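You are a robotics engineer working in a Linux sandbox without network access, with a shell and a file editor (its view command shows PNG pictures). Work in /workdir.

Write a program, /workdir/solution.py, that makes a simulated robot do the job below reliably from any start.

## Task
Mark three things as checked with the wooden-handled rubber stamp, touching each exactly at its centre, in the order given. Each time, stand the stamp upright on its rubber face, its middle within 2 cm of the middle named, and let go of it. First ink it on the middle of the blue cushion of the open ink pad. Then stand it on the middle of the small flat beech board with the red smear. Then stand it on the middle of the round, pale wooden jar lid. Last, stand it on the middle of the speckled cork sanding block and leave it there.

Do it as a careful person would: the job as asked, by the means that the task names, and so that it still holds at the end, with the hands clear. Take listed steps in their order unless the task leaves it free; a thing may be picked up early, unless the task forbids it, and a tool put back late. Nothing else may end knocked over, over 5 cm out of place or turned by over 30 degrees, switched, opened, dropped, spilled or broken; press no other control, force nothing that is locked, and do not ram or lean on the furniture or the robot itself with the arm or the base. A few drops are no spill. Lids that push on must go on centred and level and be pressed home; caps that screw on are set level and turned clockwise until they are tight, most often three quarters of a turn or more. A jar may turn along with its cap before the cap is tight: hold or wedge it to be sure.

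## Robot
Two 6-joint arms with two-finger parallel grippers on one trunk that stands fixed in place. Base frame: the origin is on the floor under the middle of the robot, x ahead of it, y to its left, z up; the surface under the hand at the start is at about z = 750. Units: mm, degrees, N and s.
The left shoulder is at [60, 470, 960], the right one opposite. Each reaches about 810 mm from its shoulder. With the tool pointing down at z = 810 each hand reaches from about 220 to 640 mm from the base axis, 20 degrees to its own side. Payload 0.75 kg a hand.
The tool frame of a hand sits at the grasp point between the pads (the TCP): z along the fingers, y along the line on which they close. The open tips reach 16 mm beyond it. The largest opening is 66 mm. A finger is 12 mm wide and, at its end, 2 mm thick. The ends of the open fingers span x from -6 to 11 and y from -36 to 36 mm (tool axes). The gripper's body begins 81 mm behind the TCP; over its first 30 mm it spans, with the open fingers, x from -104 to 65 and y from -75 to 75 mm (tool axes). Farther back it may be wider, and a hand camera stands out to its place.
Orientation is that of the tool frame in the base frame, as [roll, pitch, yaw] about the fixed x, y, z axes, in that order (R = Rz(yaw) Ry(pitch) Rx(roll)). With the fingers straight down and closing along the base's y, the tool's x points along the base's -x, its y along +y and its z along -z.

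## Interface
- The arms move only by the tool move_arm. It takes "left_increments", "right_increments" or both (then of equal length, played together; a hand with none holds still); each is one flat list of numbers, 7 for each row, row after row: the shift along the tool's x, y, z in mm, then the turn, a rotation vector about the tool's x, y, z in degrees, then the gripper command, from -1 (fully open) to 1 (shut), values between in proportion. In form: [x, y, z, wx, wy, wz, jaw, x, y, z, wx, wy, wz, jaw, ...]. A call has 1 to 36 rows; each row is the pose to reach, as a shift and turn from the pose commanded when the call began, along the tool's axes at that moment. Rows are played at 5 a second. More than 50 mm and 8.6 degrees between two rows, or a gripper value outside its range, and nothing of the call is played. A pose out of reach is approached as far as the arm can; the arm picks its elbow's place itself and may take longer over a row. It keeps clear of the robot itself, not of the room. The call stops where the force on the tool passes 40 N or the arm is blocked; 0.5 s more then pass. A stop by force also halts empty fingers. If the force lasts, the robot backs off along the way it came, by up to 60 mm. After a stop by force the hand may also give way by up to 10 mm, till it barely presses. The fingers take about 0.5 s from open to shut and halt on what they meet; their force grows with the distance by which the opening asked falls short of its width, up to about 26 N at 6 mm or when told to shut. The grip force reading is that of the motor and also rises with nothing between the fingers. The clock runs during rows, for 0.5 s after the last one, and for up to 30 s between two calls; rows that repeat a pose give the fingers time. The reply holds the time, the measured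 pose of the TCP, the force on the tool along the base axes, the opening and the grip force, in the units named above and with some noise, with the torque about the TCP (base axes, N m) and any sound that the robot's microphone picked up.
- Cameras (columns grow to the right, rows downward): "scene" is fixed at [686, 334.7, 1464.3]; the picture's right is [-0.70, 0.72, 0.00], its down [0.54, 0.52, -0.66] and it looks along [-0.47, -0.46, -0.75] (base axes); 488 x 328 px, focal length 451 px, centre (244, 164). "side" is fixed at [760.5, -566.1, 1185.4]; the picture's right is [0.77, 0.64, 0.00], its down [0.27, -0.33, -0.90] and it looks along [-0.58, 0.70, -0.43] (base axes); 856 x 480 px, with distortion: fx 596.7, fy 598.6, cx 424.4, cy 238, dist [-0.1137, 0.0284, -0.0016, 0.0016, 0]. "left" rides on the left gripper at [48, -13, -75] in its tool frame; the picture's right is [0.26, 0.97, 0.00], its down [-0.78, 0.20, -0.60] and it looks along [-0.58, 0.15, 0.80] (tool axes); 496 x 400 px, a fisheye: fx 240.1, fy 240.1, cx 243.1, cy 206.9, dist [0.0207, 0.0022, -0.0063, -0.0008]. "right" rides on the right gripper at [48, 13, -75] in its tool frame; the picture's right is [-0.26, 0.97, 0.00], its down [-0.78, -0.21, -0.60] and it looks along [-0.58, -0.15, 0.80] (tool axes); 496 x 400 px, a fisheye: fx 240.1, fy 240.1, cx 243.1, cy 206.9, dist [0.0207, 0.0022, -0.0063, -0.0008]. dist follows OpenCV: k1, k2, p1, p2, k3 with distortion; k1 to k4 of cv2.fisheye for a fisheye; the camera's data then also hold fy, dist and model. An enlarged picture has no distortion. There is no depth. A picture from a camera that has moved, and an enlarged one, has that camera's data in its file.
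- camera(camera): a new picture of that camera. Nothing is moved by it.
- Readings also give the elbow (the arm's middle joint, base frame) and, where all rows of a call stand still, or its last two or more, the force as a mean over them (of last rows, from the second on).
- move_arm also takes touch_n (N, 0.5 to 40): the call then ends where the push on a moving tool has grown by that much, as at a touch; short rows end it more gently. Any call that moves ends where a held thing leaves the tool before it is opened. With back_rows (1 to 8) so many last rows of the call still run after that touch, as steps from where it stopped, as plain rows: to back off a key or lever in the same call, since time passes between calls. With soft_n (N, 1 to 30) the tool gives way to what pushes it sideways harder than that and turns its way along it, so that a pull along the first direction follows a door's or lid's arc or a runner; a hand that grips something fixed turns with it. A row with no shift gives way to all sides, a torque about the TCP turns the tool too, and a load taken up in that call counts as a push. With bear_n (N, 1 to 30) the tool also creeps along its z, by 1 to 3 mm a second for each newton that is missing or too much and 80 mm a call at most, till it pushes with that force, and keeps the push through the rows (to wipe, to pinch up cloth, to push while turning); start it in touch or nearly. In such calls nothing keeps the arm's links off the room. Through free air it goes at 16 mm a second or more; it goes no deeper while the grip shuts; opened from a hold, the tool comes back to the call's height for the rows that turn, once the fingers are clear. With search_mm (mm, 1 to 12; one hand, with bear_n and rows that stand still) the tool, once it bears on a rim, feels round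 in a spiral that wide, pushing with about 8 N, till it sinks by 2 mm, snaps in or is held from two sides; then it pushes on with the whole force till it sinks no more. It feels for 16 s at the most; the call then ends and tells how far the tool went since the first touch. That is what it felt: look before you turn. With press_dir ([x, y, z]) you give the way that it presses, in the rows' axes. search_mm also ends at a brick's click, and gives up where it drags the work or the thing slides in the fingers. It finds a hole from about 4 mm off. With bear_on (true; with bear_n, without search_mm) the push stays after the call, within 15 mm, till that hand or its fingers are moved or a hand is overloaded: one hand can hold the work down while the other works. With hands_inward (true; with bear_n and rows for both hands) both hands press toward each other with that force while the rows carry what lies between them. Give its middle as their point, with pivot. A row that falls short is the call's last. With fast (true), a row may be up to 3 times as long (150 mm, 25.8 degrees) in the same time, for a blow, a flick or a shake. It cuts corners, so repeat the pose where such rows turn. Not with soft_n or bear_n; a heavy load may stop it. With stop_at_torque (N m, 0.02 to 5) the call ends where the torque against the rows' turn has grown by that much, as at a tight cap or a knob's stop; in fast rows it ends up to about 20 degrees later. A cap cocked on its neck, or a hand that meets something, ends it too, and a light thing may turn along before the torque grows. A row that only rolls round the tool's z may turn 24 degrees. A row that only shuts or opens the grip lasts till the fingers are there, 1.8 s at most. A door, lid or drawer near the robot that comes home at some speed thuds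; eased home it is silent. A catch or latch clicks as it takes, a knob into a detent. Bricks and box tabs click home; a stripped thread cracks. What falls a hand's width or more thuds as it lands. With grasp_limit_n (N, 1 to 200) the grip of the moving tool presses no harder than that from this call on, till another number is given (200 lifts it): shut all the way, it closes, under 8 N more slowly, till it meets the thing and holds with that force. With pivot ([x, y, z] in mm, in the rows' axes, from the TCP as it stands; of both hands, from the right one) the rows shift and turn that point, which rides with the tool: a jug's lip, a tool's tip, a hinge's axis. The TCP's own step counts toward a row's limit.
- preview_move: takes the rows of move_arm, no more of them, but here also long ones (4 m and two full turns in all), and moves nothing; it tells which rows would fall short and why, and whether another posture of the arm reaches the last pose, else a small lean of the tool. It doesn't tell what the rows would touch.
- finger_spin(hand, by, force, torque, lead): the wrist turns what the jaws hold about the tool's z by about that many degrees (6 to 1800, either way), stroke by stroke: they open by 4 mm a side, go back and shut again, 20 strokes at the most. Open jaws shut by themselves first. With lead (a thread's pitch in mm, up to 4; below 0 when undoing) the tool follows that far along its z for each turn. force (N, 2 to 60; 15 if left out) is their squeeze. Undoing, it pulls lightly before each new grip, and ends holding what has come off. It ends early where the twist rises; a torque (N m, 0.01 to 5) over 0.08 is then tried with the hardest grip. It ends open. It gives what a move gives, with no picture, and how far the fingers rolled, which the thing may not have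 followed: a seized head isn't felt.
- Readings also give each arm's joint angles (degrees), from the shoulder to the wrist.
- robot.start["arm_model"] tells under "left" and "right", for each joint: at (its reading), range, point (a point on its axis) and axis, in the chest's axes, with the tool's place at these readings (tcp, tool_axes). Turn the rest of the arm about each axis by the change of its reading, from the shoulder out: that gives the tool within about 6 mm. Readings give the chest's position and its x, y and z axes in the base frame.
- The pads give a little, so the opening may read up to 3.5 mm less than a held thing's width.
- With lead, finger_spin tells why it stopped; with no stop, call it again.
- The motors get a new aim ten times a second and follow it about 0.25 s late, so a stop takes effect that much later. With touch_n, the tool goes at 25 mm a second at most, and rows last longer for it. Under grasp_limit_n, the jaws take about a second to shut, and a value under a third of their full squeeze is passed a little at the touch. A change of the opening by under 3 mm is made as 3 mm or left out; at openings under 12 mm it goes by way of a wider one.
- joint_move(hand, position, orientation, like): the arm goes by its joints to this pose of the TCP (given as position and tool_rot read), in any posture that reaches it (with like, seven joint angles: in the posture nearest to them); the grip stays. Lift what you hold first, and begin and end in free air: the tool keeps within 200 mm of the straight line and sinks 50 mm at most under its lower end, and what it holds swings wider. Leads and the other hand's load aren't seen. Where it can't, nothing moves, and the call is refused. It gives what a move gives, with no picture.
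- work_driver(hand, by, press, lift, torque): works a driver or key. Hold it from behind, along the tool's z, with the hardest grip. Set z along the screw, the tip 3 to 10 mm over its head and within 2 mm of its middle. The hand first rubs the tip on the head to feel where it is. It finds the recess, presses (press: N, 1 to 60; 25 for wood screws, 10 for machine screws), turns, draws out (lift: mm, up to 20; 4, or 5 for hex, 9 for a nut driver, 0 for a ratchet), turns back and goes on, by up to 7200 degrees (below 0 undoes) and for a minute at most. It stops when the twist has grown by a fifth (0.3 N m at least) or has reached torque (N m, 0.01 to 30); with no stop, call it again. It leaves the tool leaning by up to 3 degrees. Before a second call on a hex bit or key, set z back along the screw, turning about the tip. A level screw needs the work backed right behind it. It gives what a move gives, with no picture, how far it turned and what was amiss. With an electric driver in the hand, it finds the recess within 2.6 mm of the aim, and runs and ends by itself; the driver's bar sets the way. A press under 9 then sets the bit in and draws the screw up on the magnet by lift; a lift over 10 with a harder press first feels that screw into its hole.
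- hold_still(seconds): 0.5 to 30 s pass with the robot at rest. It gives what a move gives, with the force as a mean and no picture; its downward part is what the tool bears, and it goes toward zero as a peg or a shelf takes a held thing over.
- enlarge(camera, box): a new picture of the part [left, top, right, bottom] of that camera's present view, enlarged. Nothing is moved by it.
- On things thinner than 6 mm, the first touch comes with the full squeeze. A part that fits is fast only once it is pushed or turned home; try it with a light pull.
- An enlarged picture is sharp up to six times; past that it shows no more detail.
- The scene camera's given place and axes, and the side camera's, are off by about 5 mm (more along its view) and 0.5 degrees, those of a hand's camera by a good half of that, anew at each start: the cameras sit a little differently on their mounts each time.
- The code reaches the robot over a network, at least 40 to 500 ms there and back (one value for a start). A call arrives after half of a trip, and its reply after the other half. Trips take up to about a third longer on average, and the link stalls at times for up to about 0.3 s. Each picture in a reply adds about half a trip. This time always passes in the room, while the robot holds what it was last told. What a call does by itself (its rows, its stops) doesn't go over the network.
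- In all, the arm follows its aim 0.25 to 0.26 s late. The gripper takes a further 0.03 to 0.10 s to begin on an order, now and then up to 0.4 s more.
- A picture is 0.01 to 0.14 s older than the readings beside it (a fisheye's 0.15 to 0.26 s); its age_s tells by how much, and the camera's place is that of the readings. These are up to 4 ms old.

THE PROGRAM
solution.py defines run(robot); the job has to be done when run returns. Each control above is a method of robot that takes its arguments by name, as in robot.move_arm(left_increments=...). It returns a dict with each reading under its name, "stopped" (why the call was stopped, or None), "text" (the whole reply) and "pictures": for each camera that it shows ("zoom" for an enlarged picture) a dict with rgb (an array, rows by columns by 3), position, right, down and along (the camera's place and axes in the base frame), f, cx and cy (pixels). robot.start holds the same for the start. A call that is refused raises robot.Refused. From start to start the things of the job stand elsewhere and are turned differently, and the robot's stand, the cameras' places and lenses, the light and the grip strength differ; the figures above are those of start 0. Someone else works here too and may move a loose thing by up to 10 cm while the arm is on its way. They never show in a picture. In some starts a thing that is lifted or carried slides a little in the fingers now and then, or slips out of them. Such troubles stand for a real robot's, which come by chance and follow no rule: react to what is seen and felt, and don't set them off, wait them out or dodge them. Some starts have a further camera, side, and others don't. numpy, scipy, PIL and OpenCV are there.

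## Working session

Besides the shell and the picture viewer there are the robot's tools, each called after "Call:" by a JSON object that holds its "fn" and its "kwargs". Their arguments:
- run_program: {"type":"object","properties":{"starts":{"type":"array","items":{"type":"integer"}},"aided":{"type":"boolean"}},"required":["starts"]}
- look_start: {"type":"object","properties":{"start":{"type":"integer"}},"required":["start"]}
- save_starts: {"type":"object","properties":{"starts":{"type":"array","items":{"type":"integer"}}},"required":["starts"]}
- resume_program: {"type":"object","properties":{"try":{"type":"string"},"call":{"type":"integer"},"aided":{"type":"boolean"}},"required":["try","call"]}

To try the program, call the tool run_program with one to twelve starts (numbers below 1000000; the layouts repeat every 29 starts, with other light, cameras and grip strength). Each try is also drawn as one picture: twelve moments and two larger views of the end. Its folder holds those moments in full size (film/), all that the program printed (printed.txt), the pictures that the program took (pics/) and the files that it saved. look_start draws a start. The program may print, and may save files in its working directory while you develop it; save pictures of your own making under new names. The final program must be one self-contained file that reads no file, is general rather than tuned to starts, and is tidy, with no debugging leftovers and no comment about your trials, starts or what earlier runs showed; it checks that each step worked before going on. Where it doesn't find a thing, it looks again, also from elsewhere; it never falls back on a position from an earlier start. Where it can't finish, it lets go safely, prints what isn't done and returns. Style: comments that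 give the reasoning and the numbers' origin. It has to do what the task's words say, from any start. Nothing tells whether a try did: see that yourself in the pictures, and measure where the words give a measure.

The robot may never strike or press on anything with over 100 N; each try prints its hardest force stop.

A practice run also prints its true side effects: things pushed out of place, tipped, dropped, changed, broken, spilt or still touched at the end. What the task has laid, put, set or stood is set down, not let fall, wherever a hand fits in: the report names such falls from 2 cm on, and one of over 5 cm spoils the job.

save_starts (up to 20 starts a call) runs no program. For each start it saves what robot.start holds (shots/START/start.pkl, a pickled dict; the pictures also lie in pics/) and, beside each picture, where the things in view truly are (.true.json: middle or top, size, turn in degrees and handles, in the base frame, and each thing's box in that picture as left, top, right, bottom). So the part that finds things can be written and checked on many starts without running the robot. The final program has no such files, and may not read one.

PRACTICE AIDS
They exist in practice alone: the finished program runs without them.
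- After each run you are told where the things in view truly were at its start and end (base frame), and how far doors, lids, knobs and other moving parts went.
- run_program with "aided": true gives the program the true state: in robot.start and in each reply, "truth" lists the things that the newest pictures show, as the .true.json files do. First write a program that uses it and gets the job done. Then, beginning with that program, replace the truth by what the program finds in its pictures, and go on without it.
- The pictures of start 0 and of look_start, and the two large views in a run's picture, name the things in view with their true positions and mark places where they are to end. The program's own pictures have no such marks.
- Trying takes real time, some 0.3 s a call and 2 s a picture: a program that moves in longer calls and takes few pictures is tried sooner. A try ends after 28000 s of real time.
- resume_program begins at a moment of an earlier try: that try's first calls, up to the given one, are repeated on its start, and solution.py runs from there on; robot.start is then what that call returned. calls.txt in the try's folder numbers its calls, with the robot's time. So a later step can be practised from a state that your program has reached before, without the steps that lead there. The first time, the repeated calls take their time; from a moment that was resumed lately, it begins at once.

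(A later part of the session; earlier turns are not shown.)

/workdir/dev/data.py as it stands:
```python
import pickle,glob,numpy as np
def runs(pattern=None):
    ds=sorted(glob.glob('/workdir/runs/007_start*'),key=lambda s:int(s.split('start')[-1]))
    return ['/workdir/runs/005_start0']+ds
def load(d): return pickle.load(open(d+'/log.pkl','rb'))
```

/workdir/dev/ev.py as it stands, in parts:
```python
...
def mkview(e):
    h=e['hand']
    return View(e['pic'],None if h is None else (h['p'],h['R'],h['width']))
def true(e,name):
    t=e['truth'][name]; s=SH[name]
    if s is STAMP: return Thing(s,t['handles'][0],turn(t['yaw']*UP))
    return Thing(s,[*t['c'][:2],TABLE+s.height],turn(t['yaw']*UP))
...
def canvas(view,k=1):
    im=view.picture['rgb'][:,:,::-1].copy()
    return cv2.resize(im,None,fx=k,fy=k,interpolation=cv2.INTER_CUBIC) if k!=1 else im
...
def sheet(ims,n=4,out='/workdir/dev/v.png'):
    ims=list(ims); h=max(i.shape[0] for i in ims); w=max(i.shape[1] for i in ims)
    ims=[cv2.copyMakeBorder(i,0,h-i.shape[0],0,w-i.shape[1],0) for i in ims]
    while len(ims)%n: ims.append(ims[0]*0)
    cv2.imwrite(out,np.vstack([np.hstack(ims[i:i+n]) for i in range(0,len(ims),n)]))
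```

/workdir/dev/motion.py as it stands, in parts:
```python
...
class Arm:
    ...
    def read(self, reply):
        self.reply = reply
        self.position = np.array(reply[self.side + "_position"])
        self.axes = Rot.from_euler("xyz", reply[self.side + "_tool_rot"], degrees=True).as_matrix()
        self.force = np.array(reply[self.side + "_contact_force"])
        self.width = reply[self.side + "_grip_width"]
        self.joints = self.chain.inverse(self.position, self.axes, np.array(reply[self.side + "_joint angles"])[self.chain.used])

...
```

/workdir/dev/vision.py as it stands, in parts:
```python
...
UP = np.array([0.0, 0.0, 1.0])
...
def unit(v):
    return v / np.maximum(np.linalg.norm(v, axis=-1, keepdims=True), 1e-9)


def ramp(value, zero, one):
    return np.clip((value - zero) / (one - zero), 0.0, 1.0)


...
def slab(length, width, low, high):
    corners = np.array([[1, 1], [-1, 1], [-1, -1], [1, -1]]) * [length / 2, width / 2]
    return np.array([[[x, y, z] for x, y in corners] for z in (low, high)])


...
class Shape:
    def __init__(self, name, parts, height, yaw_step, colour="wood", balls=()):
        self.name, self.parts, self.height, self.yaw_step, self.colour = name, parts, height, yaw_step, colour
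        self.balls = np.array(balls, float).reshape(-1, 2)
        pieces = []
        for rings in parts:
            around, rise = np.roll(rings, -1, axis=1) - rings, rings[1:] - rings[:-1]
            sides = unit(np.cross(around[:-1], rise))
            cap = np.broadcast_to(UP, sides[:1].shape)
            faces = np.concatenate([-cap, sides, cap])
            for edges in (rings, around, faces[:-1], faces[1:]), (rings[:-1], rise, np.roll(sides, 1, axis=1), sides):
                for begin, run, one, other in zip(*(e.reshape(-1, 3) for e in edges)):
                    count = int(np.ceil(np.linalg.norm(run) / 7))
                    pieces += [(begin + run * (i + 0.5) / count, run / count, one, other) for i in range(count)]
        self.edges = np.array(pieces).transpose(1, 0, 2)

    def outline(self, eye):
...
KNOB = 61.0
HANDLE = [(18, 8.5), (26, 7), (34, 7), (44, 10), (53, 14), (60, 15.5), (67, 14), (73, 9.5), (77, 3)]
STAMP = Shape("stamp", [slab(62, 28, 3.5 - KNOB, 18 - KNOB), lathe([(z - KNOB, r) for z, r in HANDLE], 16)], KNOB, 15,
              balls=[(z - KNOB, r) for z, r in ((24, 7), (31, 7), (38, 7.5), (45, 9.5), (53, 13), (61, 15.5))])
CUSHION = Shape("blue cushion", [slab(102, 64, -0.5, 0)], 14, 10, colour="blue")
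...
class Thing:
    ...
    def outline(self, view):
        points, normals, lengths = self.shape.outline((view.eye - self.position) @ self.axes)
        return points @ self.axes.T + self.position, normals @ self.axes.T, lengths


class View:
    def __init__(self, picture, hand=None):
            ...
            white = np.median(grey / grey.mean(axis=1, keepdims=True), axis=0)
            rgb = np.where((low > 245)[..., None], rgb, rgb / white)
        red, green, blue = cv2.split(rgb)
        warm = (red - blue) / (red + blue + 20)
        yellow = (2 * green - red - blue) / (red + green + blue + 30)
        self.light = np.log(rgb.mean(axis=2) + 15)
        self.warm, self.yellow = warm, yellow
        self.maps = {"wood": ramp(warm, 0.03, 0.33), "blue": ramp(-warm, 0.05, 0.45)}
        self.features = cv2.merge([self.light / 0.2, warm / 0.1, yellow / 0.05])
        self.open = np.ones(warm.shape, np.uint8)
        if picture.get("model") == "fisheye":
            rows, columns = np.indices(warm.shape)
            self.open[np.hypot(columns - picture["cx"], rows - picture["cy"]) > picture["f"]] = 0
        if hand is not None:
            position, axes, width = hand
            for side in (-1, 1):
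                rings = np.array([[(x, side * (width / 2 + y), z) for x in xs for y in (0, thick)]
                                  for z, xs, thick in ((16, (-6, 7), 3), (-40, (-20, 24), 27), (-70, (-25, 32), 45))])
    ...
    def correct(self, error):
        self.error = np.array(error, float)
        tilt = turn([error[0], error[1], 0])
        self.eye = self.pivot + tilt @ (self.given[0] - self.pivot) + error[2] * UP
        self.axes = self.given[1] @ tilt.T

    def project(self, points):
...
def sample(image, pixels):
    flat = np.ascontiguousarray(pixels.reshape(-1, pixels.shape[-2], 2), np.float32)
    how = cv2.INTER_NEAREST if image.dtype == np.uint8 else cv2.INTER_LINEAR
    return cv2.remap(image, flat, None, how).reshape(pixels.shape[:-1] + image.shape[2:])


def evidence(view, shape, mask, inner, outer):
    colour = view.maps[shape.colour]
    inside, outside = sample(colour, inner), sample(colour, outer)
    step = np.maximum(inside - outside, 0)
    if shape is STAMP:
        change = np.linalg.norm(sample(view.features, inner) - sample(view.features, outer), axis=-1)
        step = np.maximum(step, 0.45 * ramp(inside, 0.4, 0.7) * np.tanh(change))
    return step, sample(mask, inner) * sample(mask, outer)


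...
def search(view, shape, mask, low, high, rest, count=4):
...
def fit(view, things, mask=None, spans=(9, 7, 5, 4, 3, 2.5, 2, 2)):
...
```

View /workdir/dev/v.png

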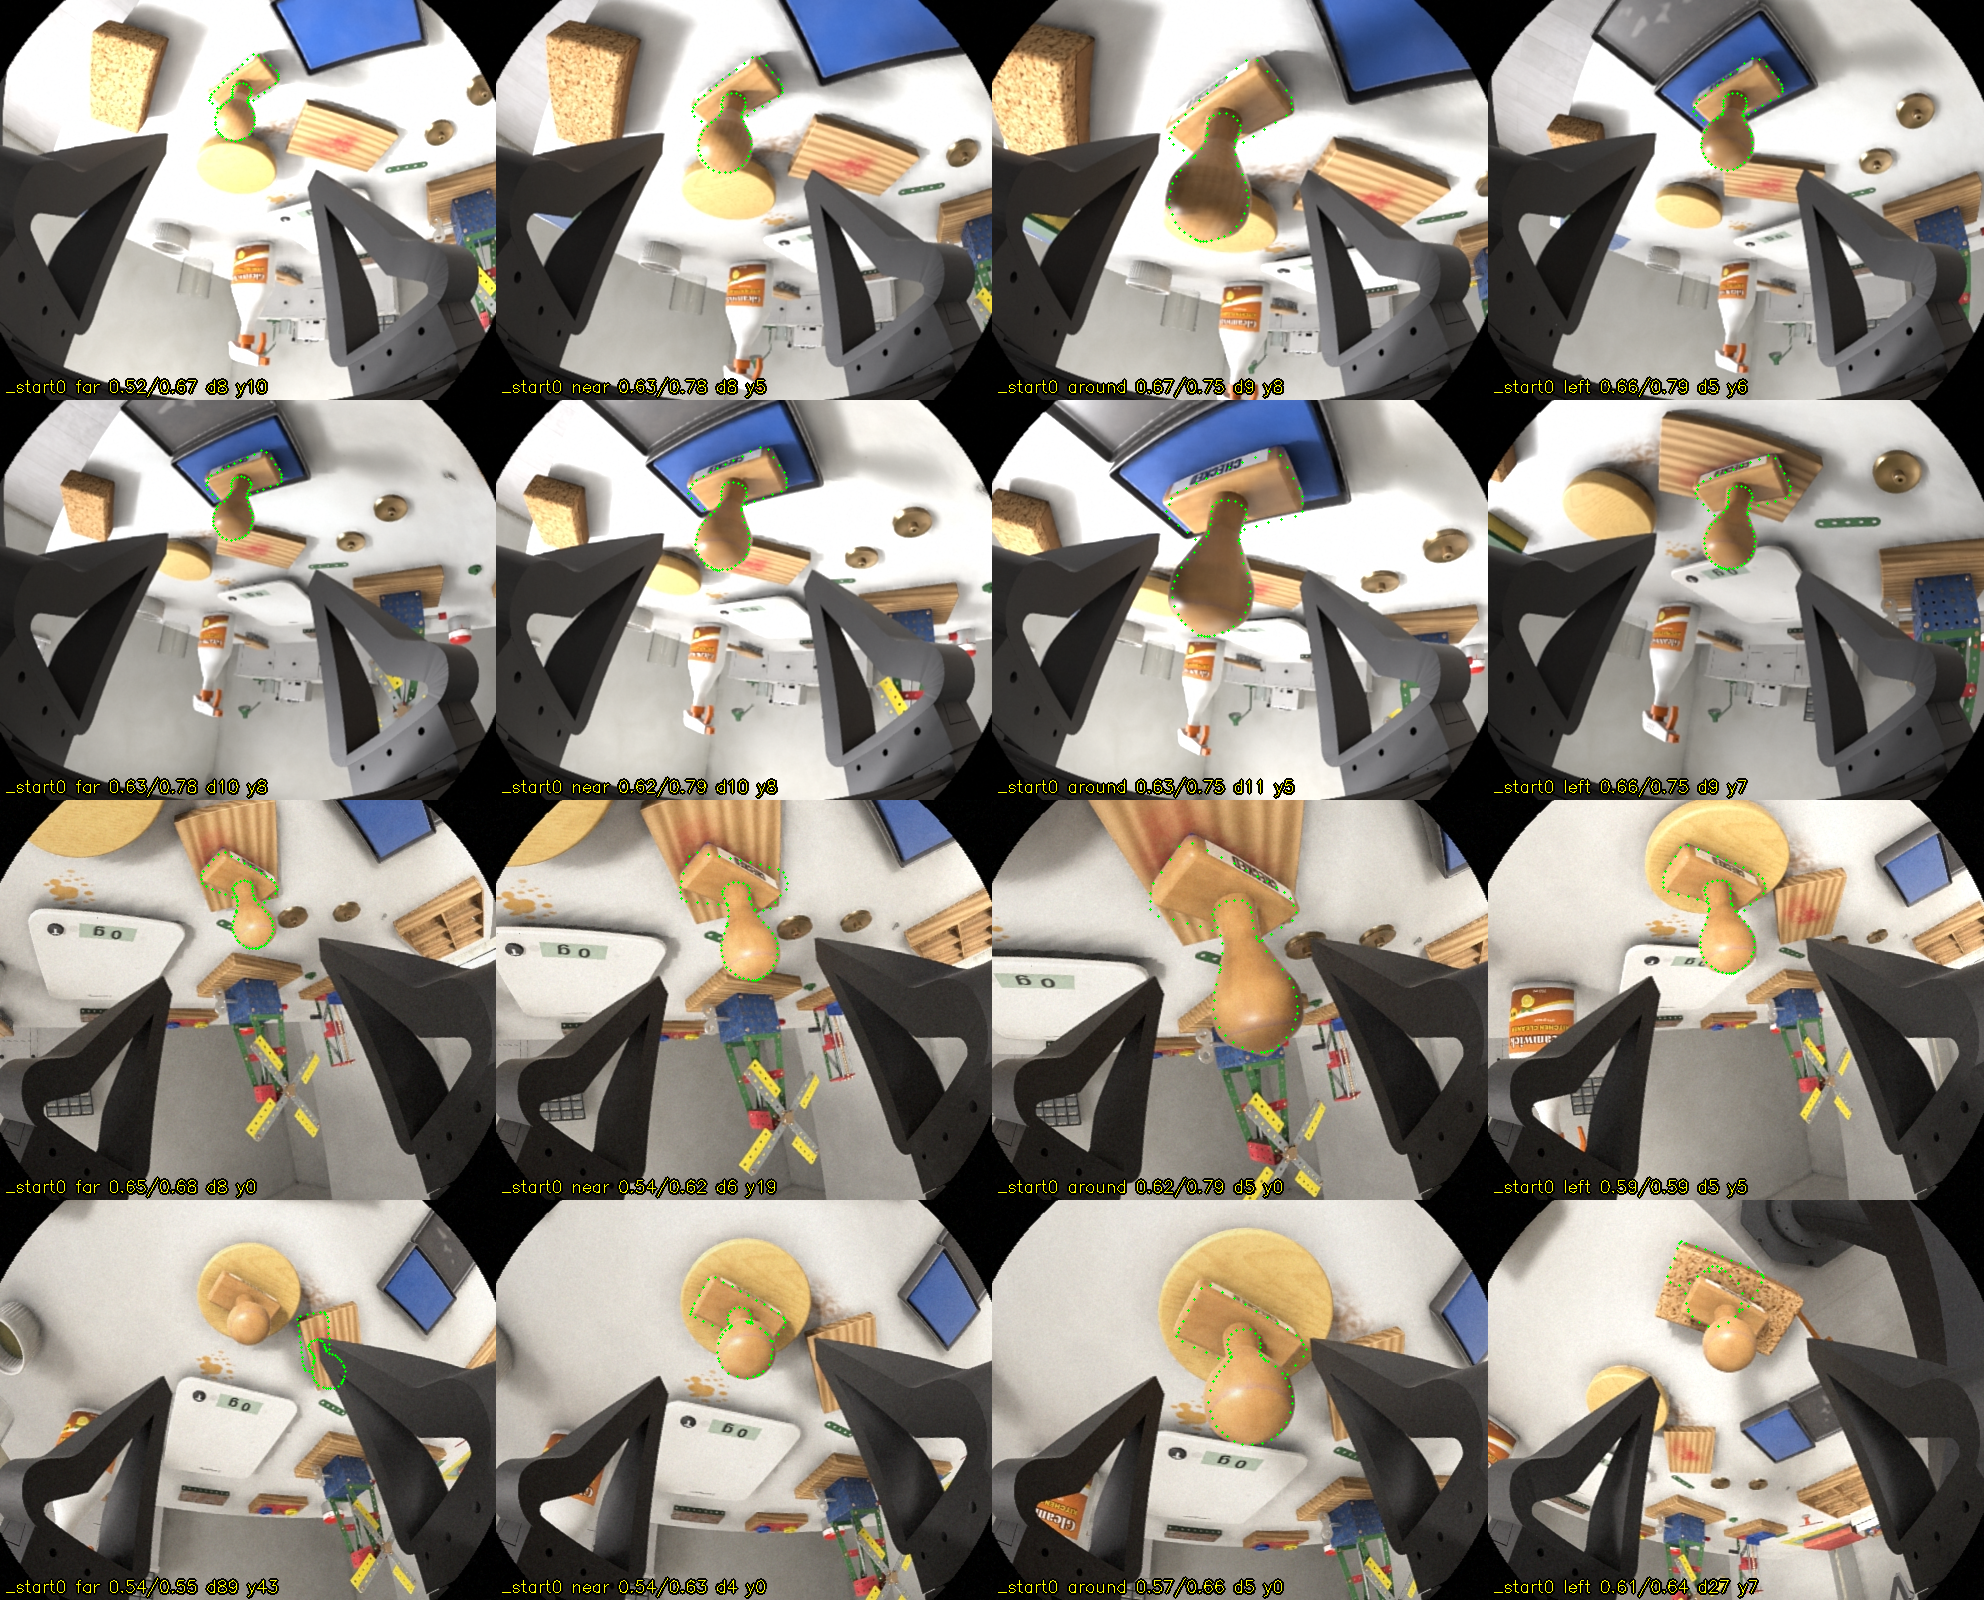

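```bash
cd /workdir/dev; cat > t6.py <<'EOF'
from ev import *
rows=[]
for di,tag,k in [(0,'near',2),(0,'far',3),(0,'left',3),(4,'far',2),(7,'far',3),(9,'left',1),(5,'left',3)]:
    e=[e for e in load(runs()[di]) if e['tag']==tag][k]
    v=mkview(e); c=v.project(true(e,'rubber stamp').position-30*UP)
    rgb=cv2.GaussianBlur(e['pic']['rgb'].astype(np.float32),(0,0),1.0); r,g,b=cv2.split(rgb)
    hue=(g-b)/np.maximum(r-b,10)
    L=v.light
    bp=cv2.GaussianBlur(L,(0,0),0.7)-cv2.GaussianBlur(L,(0,0),2.0)
    tex=cv2.medianBlur(np.abs(bp),5)
    def cm(a,lo,hi): return cv2.applyColorMap((ramp(a,lo,hi)*255).astype(np.uint8),cv2.COLORMAP_TURBO)
    w=(v.warm>0.1)[...,None]
    ims=[canvas(v),cm(v.warm,0.1,0.55),cm(hue,0.3,0.85)*w,cm(v.yellow,-0.05,0.1)*w,cm(L,4.2,5.6),cm(tex,0,0.04)*w]
    rows+= [cv2.resize(cv2.getRectSubPix(i.astype(np.uint8),(160,140),tuple(c)),None,fx=2,fy=2) for i in ims]
sheet(rows,6)
EOF
python3 t6.py
```

```text
(no output)
```

View /workdir/dev/v.png

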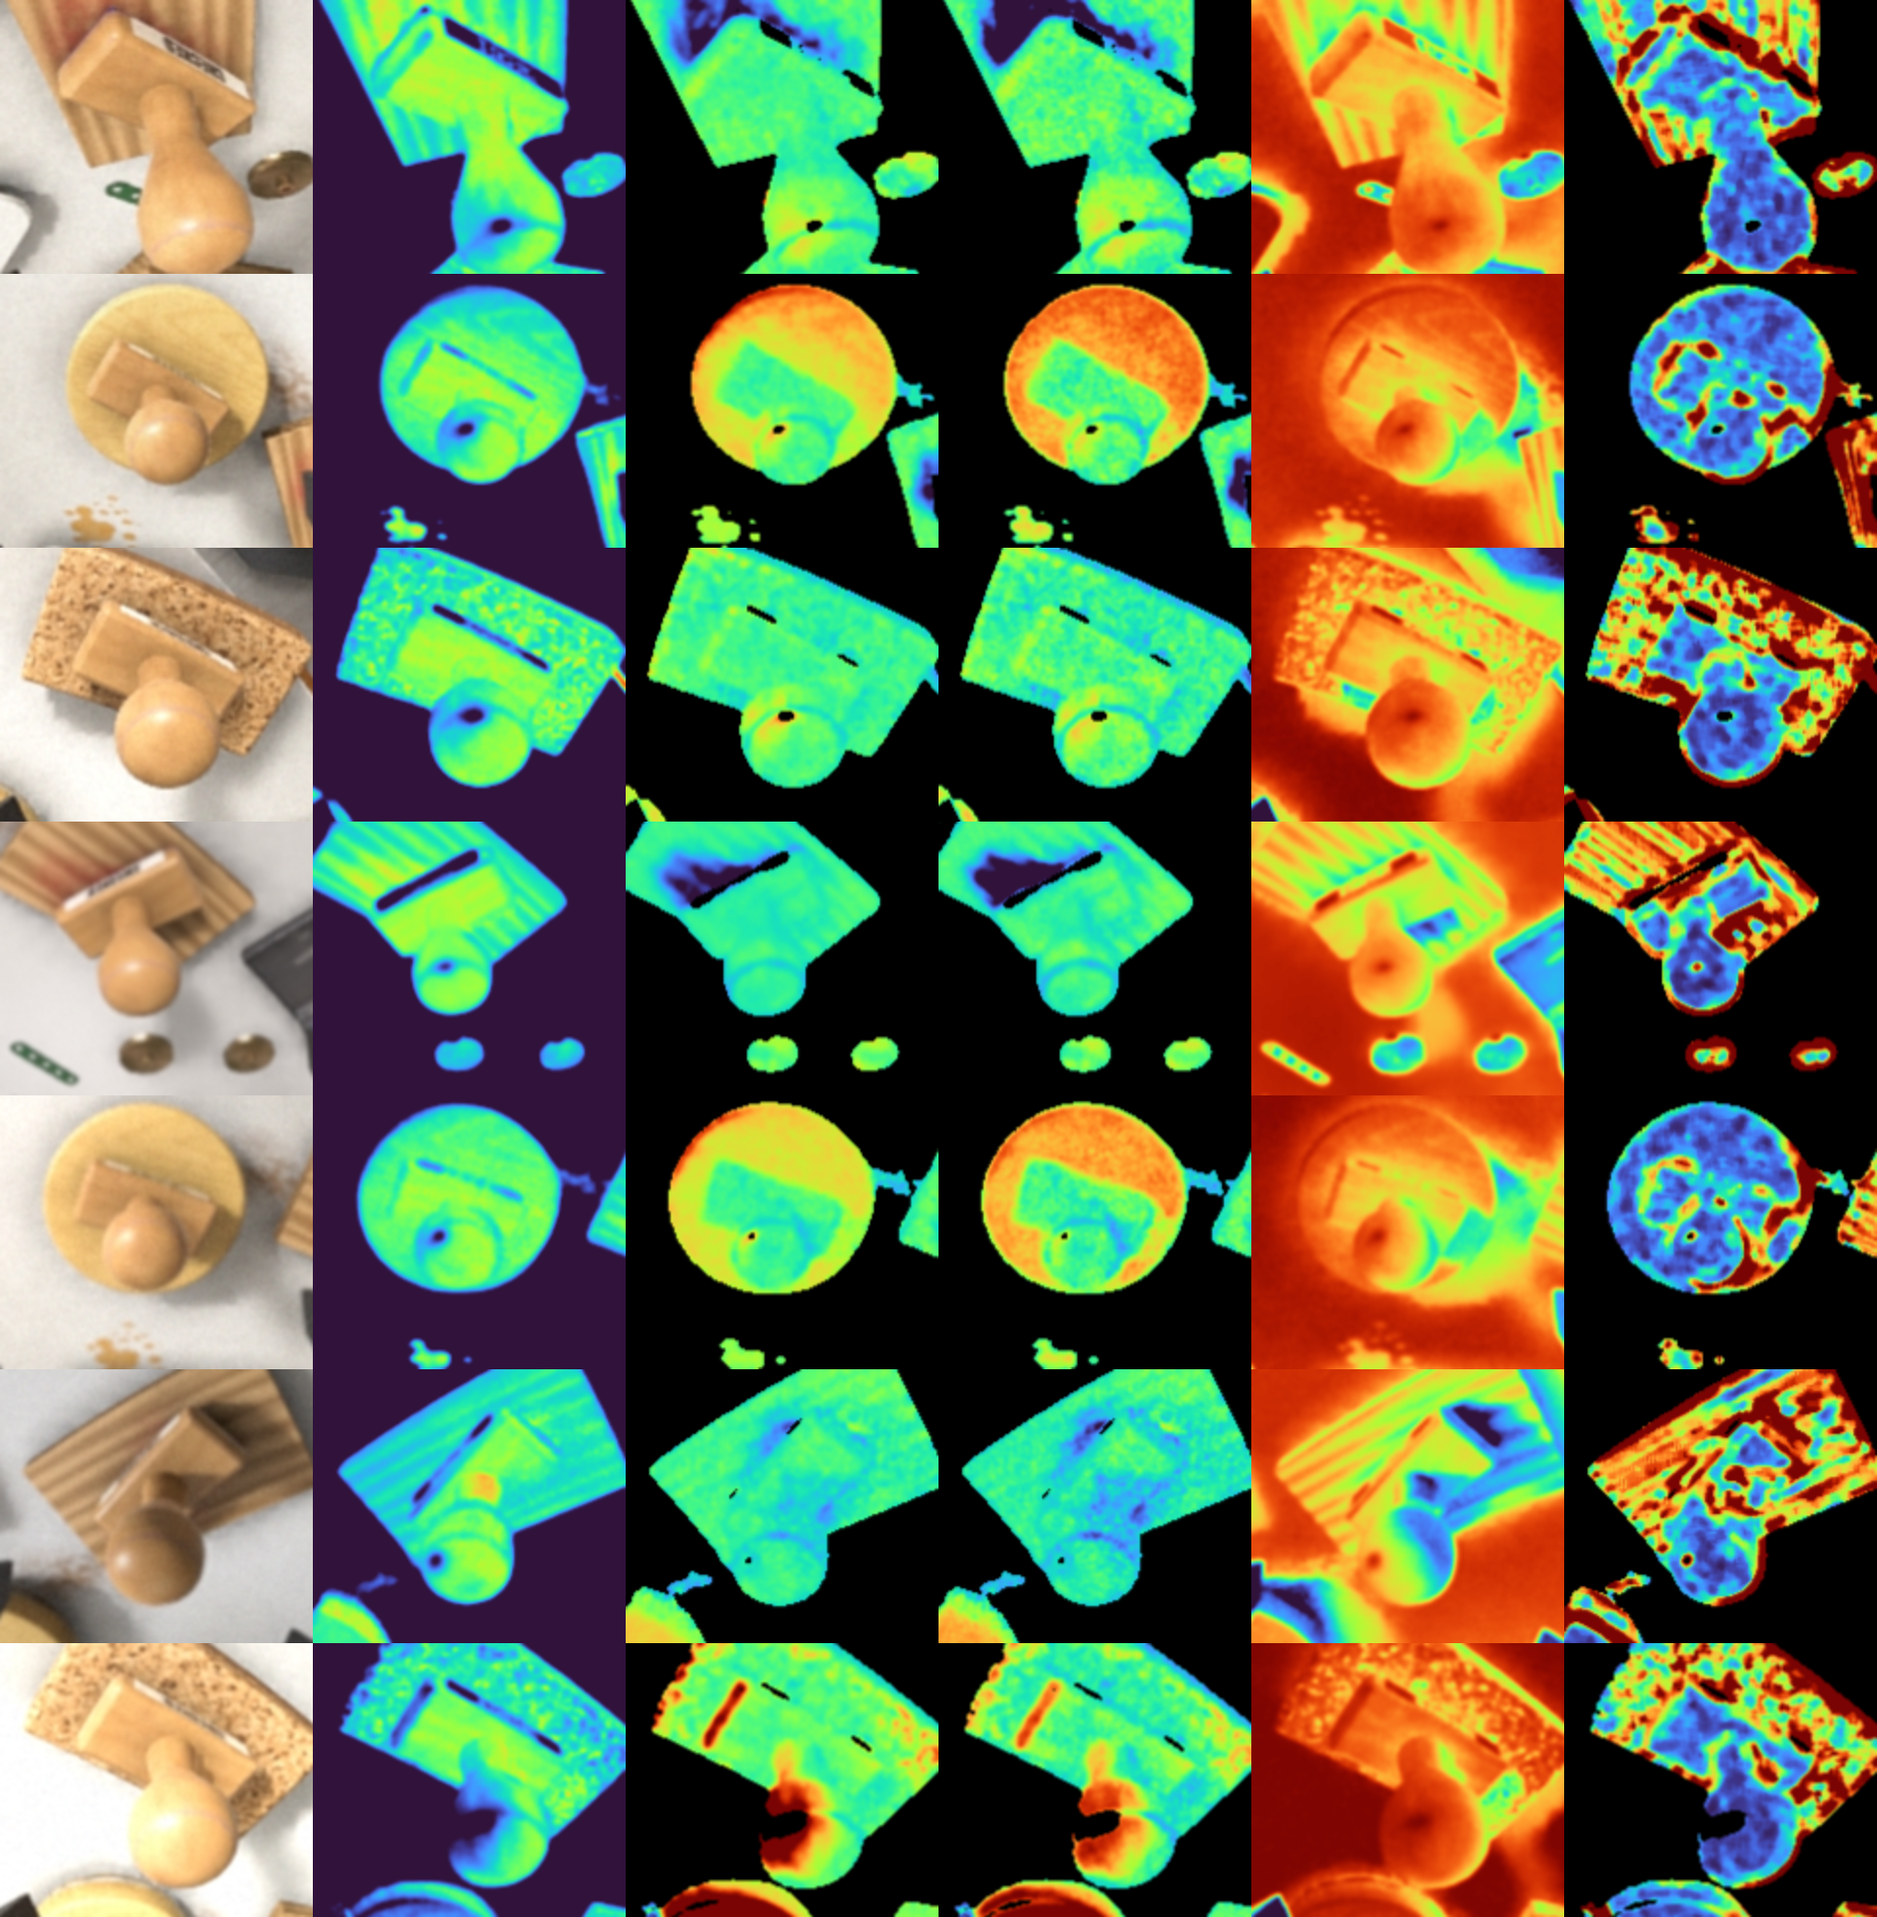

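```bash
cd /workdir/dev; python3 - <<'EOF'
s=open('vision.py').read()
s=s.replace('''            cap = np.broadcast_to(UP, sides[:1].shape)
''','''            if labelled and rings is parts[0]:
                sides[0, ::2] = unit(0.05 * sides[0, ::2] - UP)
            cap = np.broadcast_to(UP, sides[:1].shape)
''').replace('colour="wood", balls=()):','colour="wood", balls=(), labelled=False):')
s=s.replace("slab(62, 28, 3.5 - KNOB, 18 - KNOB)","slab(61, 28, 3.5 - KNOB, 17 - KNOB)").replace("KNOB, 15,\n","KNOB, 15, labelled=True,\n")
s=s.replace('''        self.features = cv2.merge([self.light / 0.2, warm / 0.1, yellow / 0.05])
''','''        self.features = cv2.medianBlur(cv2.merge([self.light / 0.15, warm / 0.08, yellow / 0.025]), 5)
        self.rough = cv2.medianBlur(np.abs(cv2.GaussianBlur(self.light, (0, 0), 0.7) - cv2.GaussianBlur(self.light, (0, 0), 2)), 5)
''')
s=s.replace("0.45 * ramp(inside, 0.4, 0.7) * np.tanh(change)","0.5 * ramp(inside, 0.2, 0.5) * np.tanh(change)")
open('vision.py','w').write(s)
EOF
cat > t7.py <<'EOF'
from ev import *
import pickle
rows=[]
def feats(v,t):
    p,n,l=t.outline(v); loc=(p-t.position)@t.axes
    pixel=np.linalg.norm(t.position-v.eye)/v.picture['f']; reach=max(1.2,2*pixel)
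    tan=unit(np.cross(n,p-v.eye))
    a,b=v.project(p-reach*n)[None],v.project(p+reach*n)[None]
    seen=(sample(v.open,a)*sample(v.open,b))[0]*l
    wi,wo=sample(v.maps['wood'],a)[0],sample(v.maps['wood'],b)[0]
    ac=np.linalg.norm(sample(v.features,a)-sample(v.features,b),axis=-1)[0]
    al=np.linalg.norm(sample(v.features,v.project(p-reach*tan)[None])-sample(v.features,v.project(p+reach*tan)[None]),axis=-1)[0]
    f={}
    for nm,m in(('knob',loc[:,2]>-22),('base',loc[:,2]<-43.5)):
        w=seen*m; sh=w.sum()/max((l*m).sum(),1e-6); w=w/max(w.sum(),1e-6)
        f[nm+'seen']=sh; f[nm+'step']=w@ramp((wi-wo)/(wi+0.2),0.15,0.5); f[nm+'con']=w@(ramp(wi,.15,.4)*np.tanh(ac))
        f[nm+'ori']=w@(ramp(wi,.15,.4)*ac**2/(ac**2+6*al**2+0.25**2))
    s=unit(t.position-v.eye); u=unit(np.cross(s,[1,0,0.1])); w=np.cross(s,u)
    k=np.array([t.position+r*(np.cos(a)*u+np.sin(a)*w) for r in(4,9) for a in np.arange(8)*np.pi/4])
    b=np.array([(x,y,18-KNOB) for x in(-24,-18,-12,12,18,24) for y in(-7,0,7)])@t.axes.T+t.position
    for nm,q in(('k',k),('b',b)):
        px=v.project(q)[None]
        f[nm+'rough']=np.median(sample(v.rough,px)); f[nm+'warm']=np.median(sample(v.warm,px)); f[nm+'yel']=np.median(sample(v.yellow,px)); f[nm+'wood']=sample(ramp(v.warm,.04,.15),px).mean()
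    f['score']=t.score; f['pixel']=pixel
    return f
if __name__=='__main__':
  for d in runs():
    for i,e in enumerate(load(d)):
        if e['tag'] in('far','near','around','left','survey'):
            v=mkview(e); tt=true(e,'rubber stamp'); r=110 if e['tag']!='survey' else 300
            c=search(v,STAMP,v.open,tt.position[:2]-r,tt.position[:2]+r,(tt.position[2],np.eye(3)),6)
            c+=search(v,STAMP,v.open,tt.position[:2]-12,tt.position[:2]+12,(tt.position[2],np.eye(3)),1)
            for t in c:
                v.correct([0,0,0]); s0=t.score; fit(v,[t])
                rows.append(dict(feats(v,t),run=d,i=i,tag=e['tag'],cam=e['cam'],z=tt.position[2],s0=s0,d=np.linalg.norm(t.position-tt.position),dy=abs((t.yaw-tt.yaw+90)%180-90),t=(t.position,t.axes),err=v.error))
  pickle.dump(rows,open('stampc.pkl','wb'))
EOF
time python3 t7.py; cat > t8.py <<'EOF'
import pickle,numpy as np
np.set_printoptions(precision=3,suppress=True,linewidth=200)
R=pickle.load(open('stampc.pkl','rb'))
for sel,nm,lim in((lambda r:r['tag']!='survey','close',(15,25)),(lambda r:r['tag']=='survey','survey',(32,60))):
    P=[r for r in R if sel(r) and r['d']<lim[0] and r['dy']<10]; N=[r for r in R if sel(r) and r['d']>lim[1]]
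    print(nm,len(P),len(N),'views',len({(r['run'],r['i']) for r in R if sel(r)}),'with pos',len({(r['run'],r['i']) for r in P}))
    for k in P[0]:
        if k in('run','i','tag','cam','z','t','err','d','dy'): continue
        print('  ',k.ljust(9),np.percentile([r[k] for r in P],[1,5,25,50,95,99]),np.percentile([r[k] for r in N],[1,5,50,75,95,99]))
EOF
python3 t8.py
```

```text
close 450 702 views 208 with pos 198
   knobseen  [0.804 0.952 1.    1.    1.    1.   ] [0.199 0.372 1.    1.    1.    1.   ]
   knobstep  [0.047 0.2   0.504 0.646 0.93  0.991] [0.    0.    0.168 0.267 0.424 0.656]
   knobcon   [0.461 0.575 0.831 0.92  0.99  0.995] [0.124 0.299 0.583 0.678 0.798 0.907]
   knobori   [0.221 0.322 0.619 0.691 0.808 0.861] [0.02  0.081 0.272 0.355 0.468 0.599]
   baseseen  [0.905 1.    1.    1.    1.    1.   ] [0.146 0.29  0.949 1.    1.    1.   ]
   basestep  [0.01  0.074 0.267 0.479 0.988 1.   ] [0.    0.015 0.248 0.45  0.669 0.819]
   basecon   [0.551 0.631 0.765 0.832 0.98  1.   ] [0.017 0.29  0.604 0.715 0.838 0.899]
   baseori   [0.36  0.472 0.586 0.675 0.849 0.893] [0.001 0.081 0.34  0.526 0.705 0.803]
   krough    [0.002 0.003 0.004 0.004 0.008 0.016] [0.003 0.004 0.021 0.029 0.038 0.049]
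   kwarm     [0.194 0.254 0.291 0.301 0.319 0.326] [0.021 0.145 0.278 0.299 0.322 0.33 ]
   kyel      [-0.011 -0.006  0.     0.006  0.023  0.049] [-0.09  -0.035  0.004  0.009  0.049  0.061]
   kwood     [0.826 0.934 0.987 1.    1.    1.   ] [0.371 0.538 0.994 1.    1.    1.   ]
   brough    [0.003 0.004 0.006 0.007 0.015 0.025] [0.001 0.003 0.021 0.03  0.039 0.055]
   bwarm     [0.26  0.273 0.297 0.31  0.327 0.329] [0.005 0.104 0.264 0.287 0.312 0.326]
   byel      [-0.011 -0.004  0.001  0.006  0.012  0.015] [-0.06  -0.021  0.002  0.009  0.051  0.062]
   bwood     [0.909 0.968 1.    1.    1.    1.   ] [0.401 0.5   0.977 1.    1.    1.   ]
   score     [0.482 0.6   0.773 0.827 0.917 0.941] [0.357 0.398 0.553 0.616 0.706 0.755]
   pixel     [0.327 0.342 0.394 0.557 0.771 0.782] [0.187 0.237 0.57  0.717 0.926 1.011]
   s0        [0.542 0.632 0.831 0.88  0.952 0.969] [0.531 0.573 0.693 0.752 0.839 0.917]
survey 104 212 views 52 with pos 41
   knobseen  [0.179 0.345 1.    1.    1.    1.   ] [0.079 0.303 1.    1.    1.    1.   ]
   knobstep  [0.004 0.132 0.567 0.75  1.    1.   ] [0.    0.    0.234 0.376 0.63  0.944]
   knobcon   [0.607 0.77  0.88  0.935 0.999 0.999] [0.184 0.29  0.688 0.803 0.915 0.977]
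   knobori   [0.312 0.357 0.531 0.647 0.795 0.829] [0.037 0.096 0.322 0.404 0.51  0.651]
   baseseen  [0.652 0.711 1.    1.    1.    1.   ] [0.237 0.382 1.    1.    1.    1.   ]
   basestep  [0.539 0.573 0.654 0.888 0.999 1.   ] [0.    0.015 0.372 0.522 0.738 0.838]
   basecon   [0.562 0.597 0.874 0.923 0.989 0.991] [0.414 0.529 0.757 0.829 0.9   0.952]
   baseori   [0.335 0.379 0.551 0.619 0.74  0.75 ] [0.161 0.199 0.449 0.547 0.673 0.701]
   krough    [0.006 0.011 0.014 0.019 0.073 0.083] [0.006 0.008 0.024 0.034 0.069 0.103]
   kwarm     [0.132 0.197 0.271 0.296 0.321 0.335] [0.14  0.199 0.264 0.305 0.457 0.487]
   kyel      [-0.01  -0.007 -0.002  0.005  0.02   0.032] [-0.309 -0.118 -0.     0.011  0.022  0.057]
   kwood     [0.57  0.724 0.992 1.    1.    1.   ] [0.591 0.77  1.    1.    1.    1.   ]
   brough    [0.01  0.011 0.02  0.031 0.071 0.079] [0.005 0.007 0.031 0.04  0.079 0.109]
   bwarm     [0.136 0.174 0.244 0.297 0.315 0.319] [0.067 0.134 0.264 0.292 0.439 0.47 ]
   byel      [-0.02  -0.017 -0.006  0.002  0.011  0.013] [-0.279 -0.074 -0.005  0.005  0.022  0.047]
   bwood     [0.51  0.825 0.998 1.    1.    1.   ] [0.478 0.5   1.    1.    1.    1.   ]
   score     [0.578 0.703 0.851 0.879 0.949 0.974] [0.464 0.495 0.648 0.707 0.801 0.869]
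   pixel     [1.124 1.223 1.292 1.387 2.108 2.694] [0.852 1.007 1.479 1.614 2.428 2.828]
   s0        [0.519 0.594 0.738 0.854 0.933 0.939] [0.46  0.54  0.662 0.717 0.794 0.844]
real	1m26.290s
user	1m26.149s
sys	0m0.316s
```

```bash
cd /workdir; (cat dev/motion.py dev/aided.py; cat <<'EOF'

_f=open('trace.txt','w'); _p=print
def print(*a):
    _p(*a,file=_f,flush=True)
    if str(a[0]).startswith(('MOVED','STAMP','LOST','STOPPED')): _p(*a)
EOF
) > solution.py
```

```text
(no output)
```

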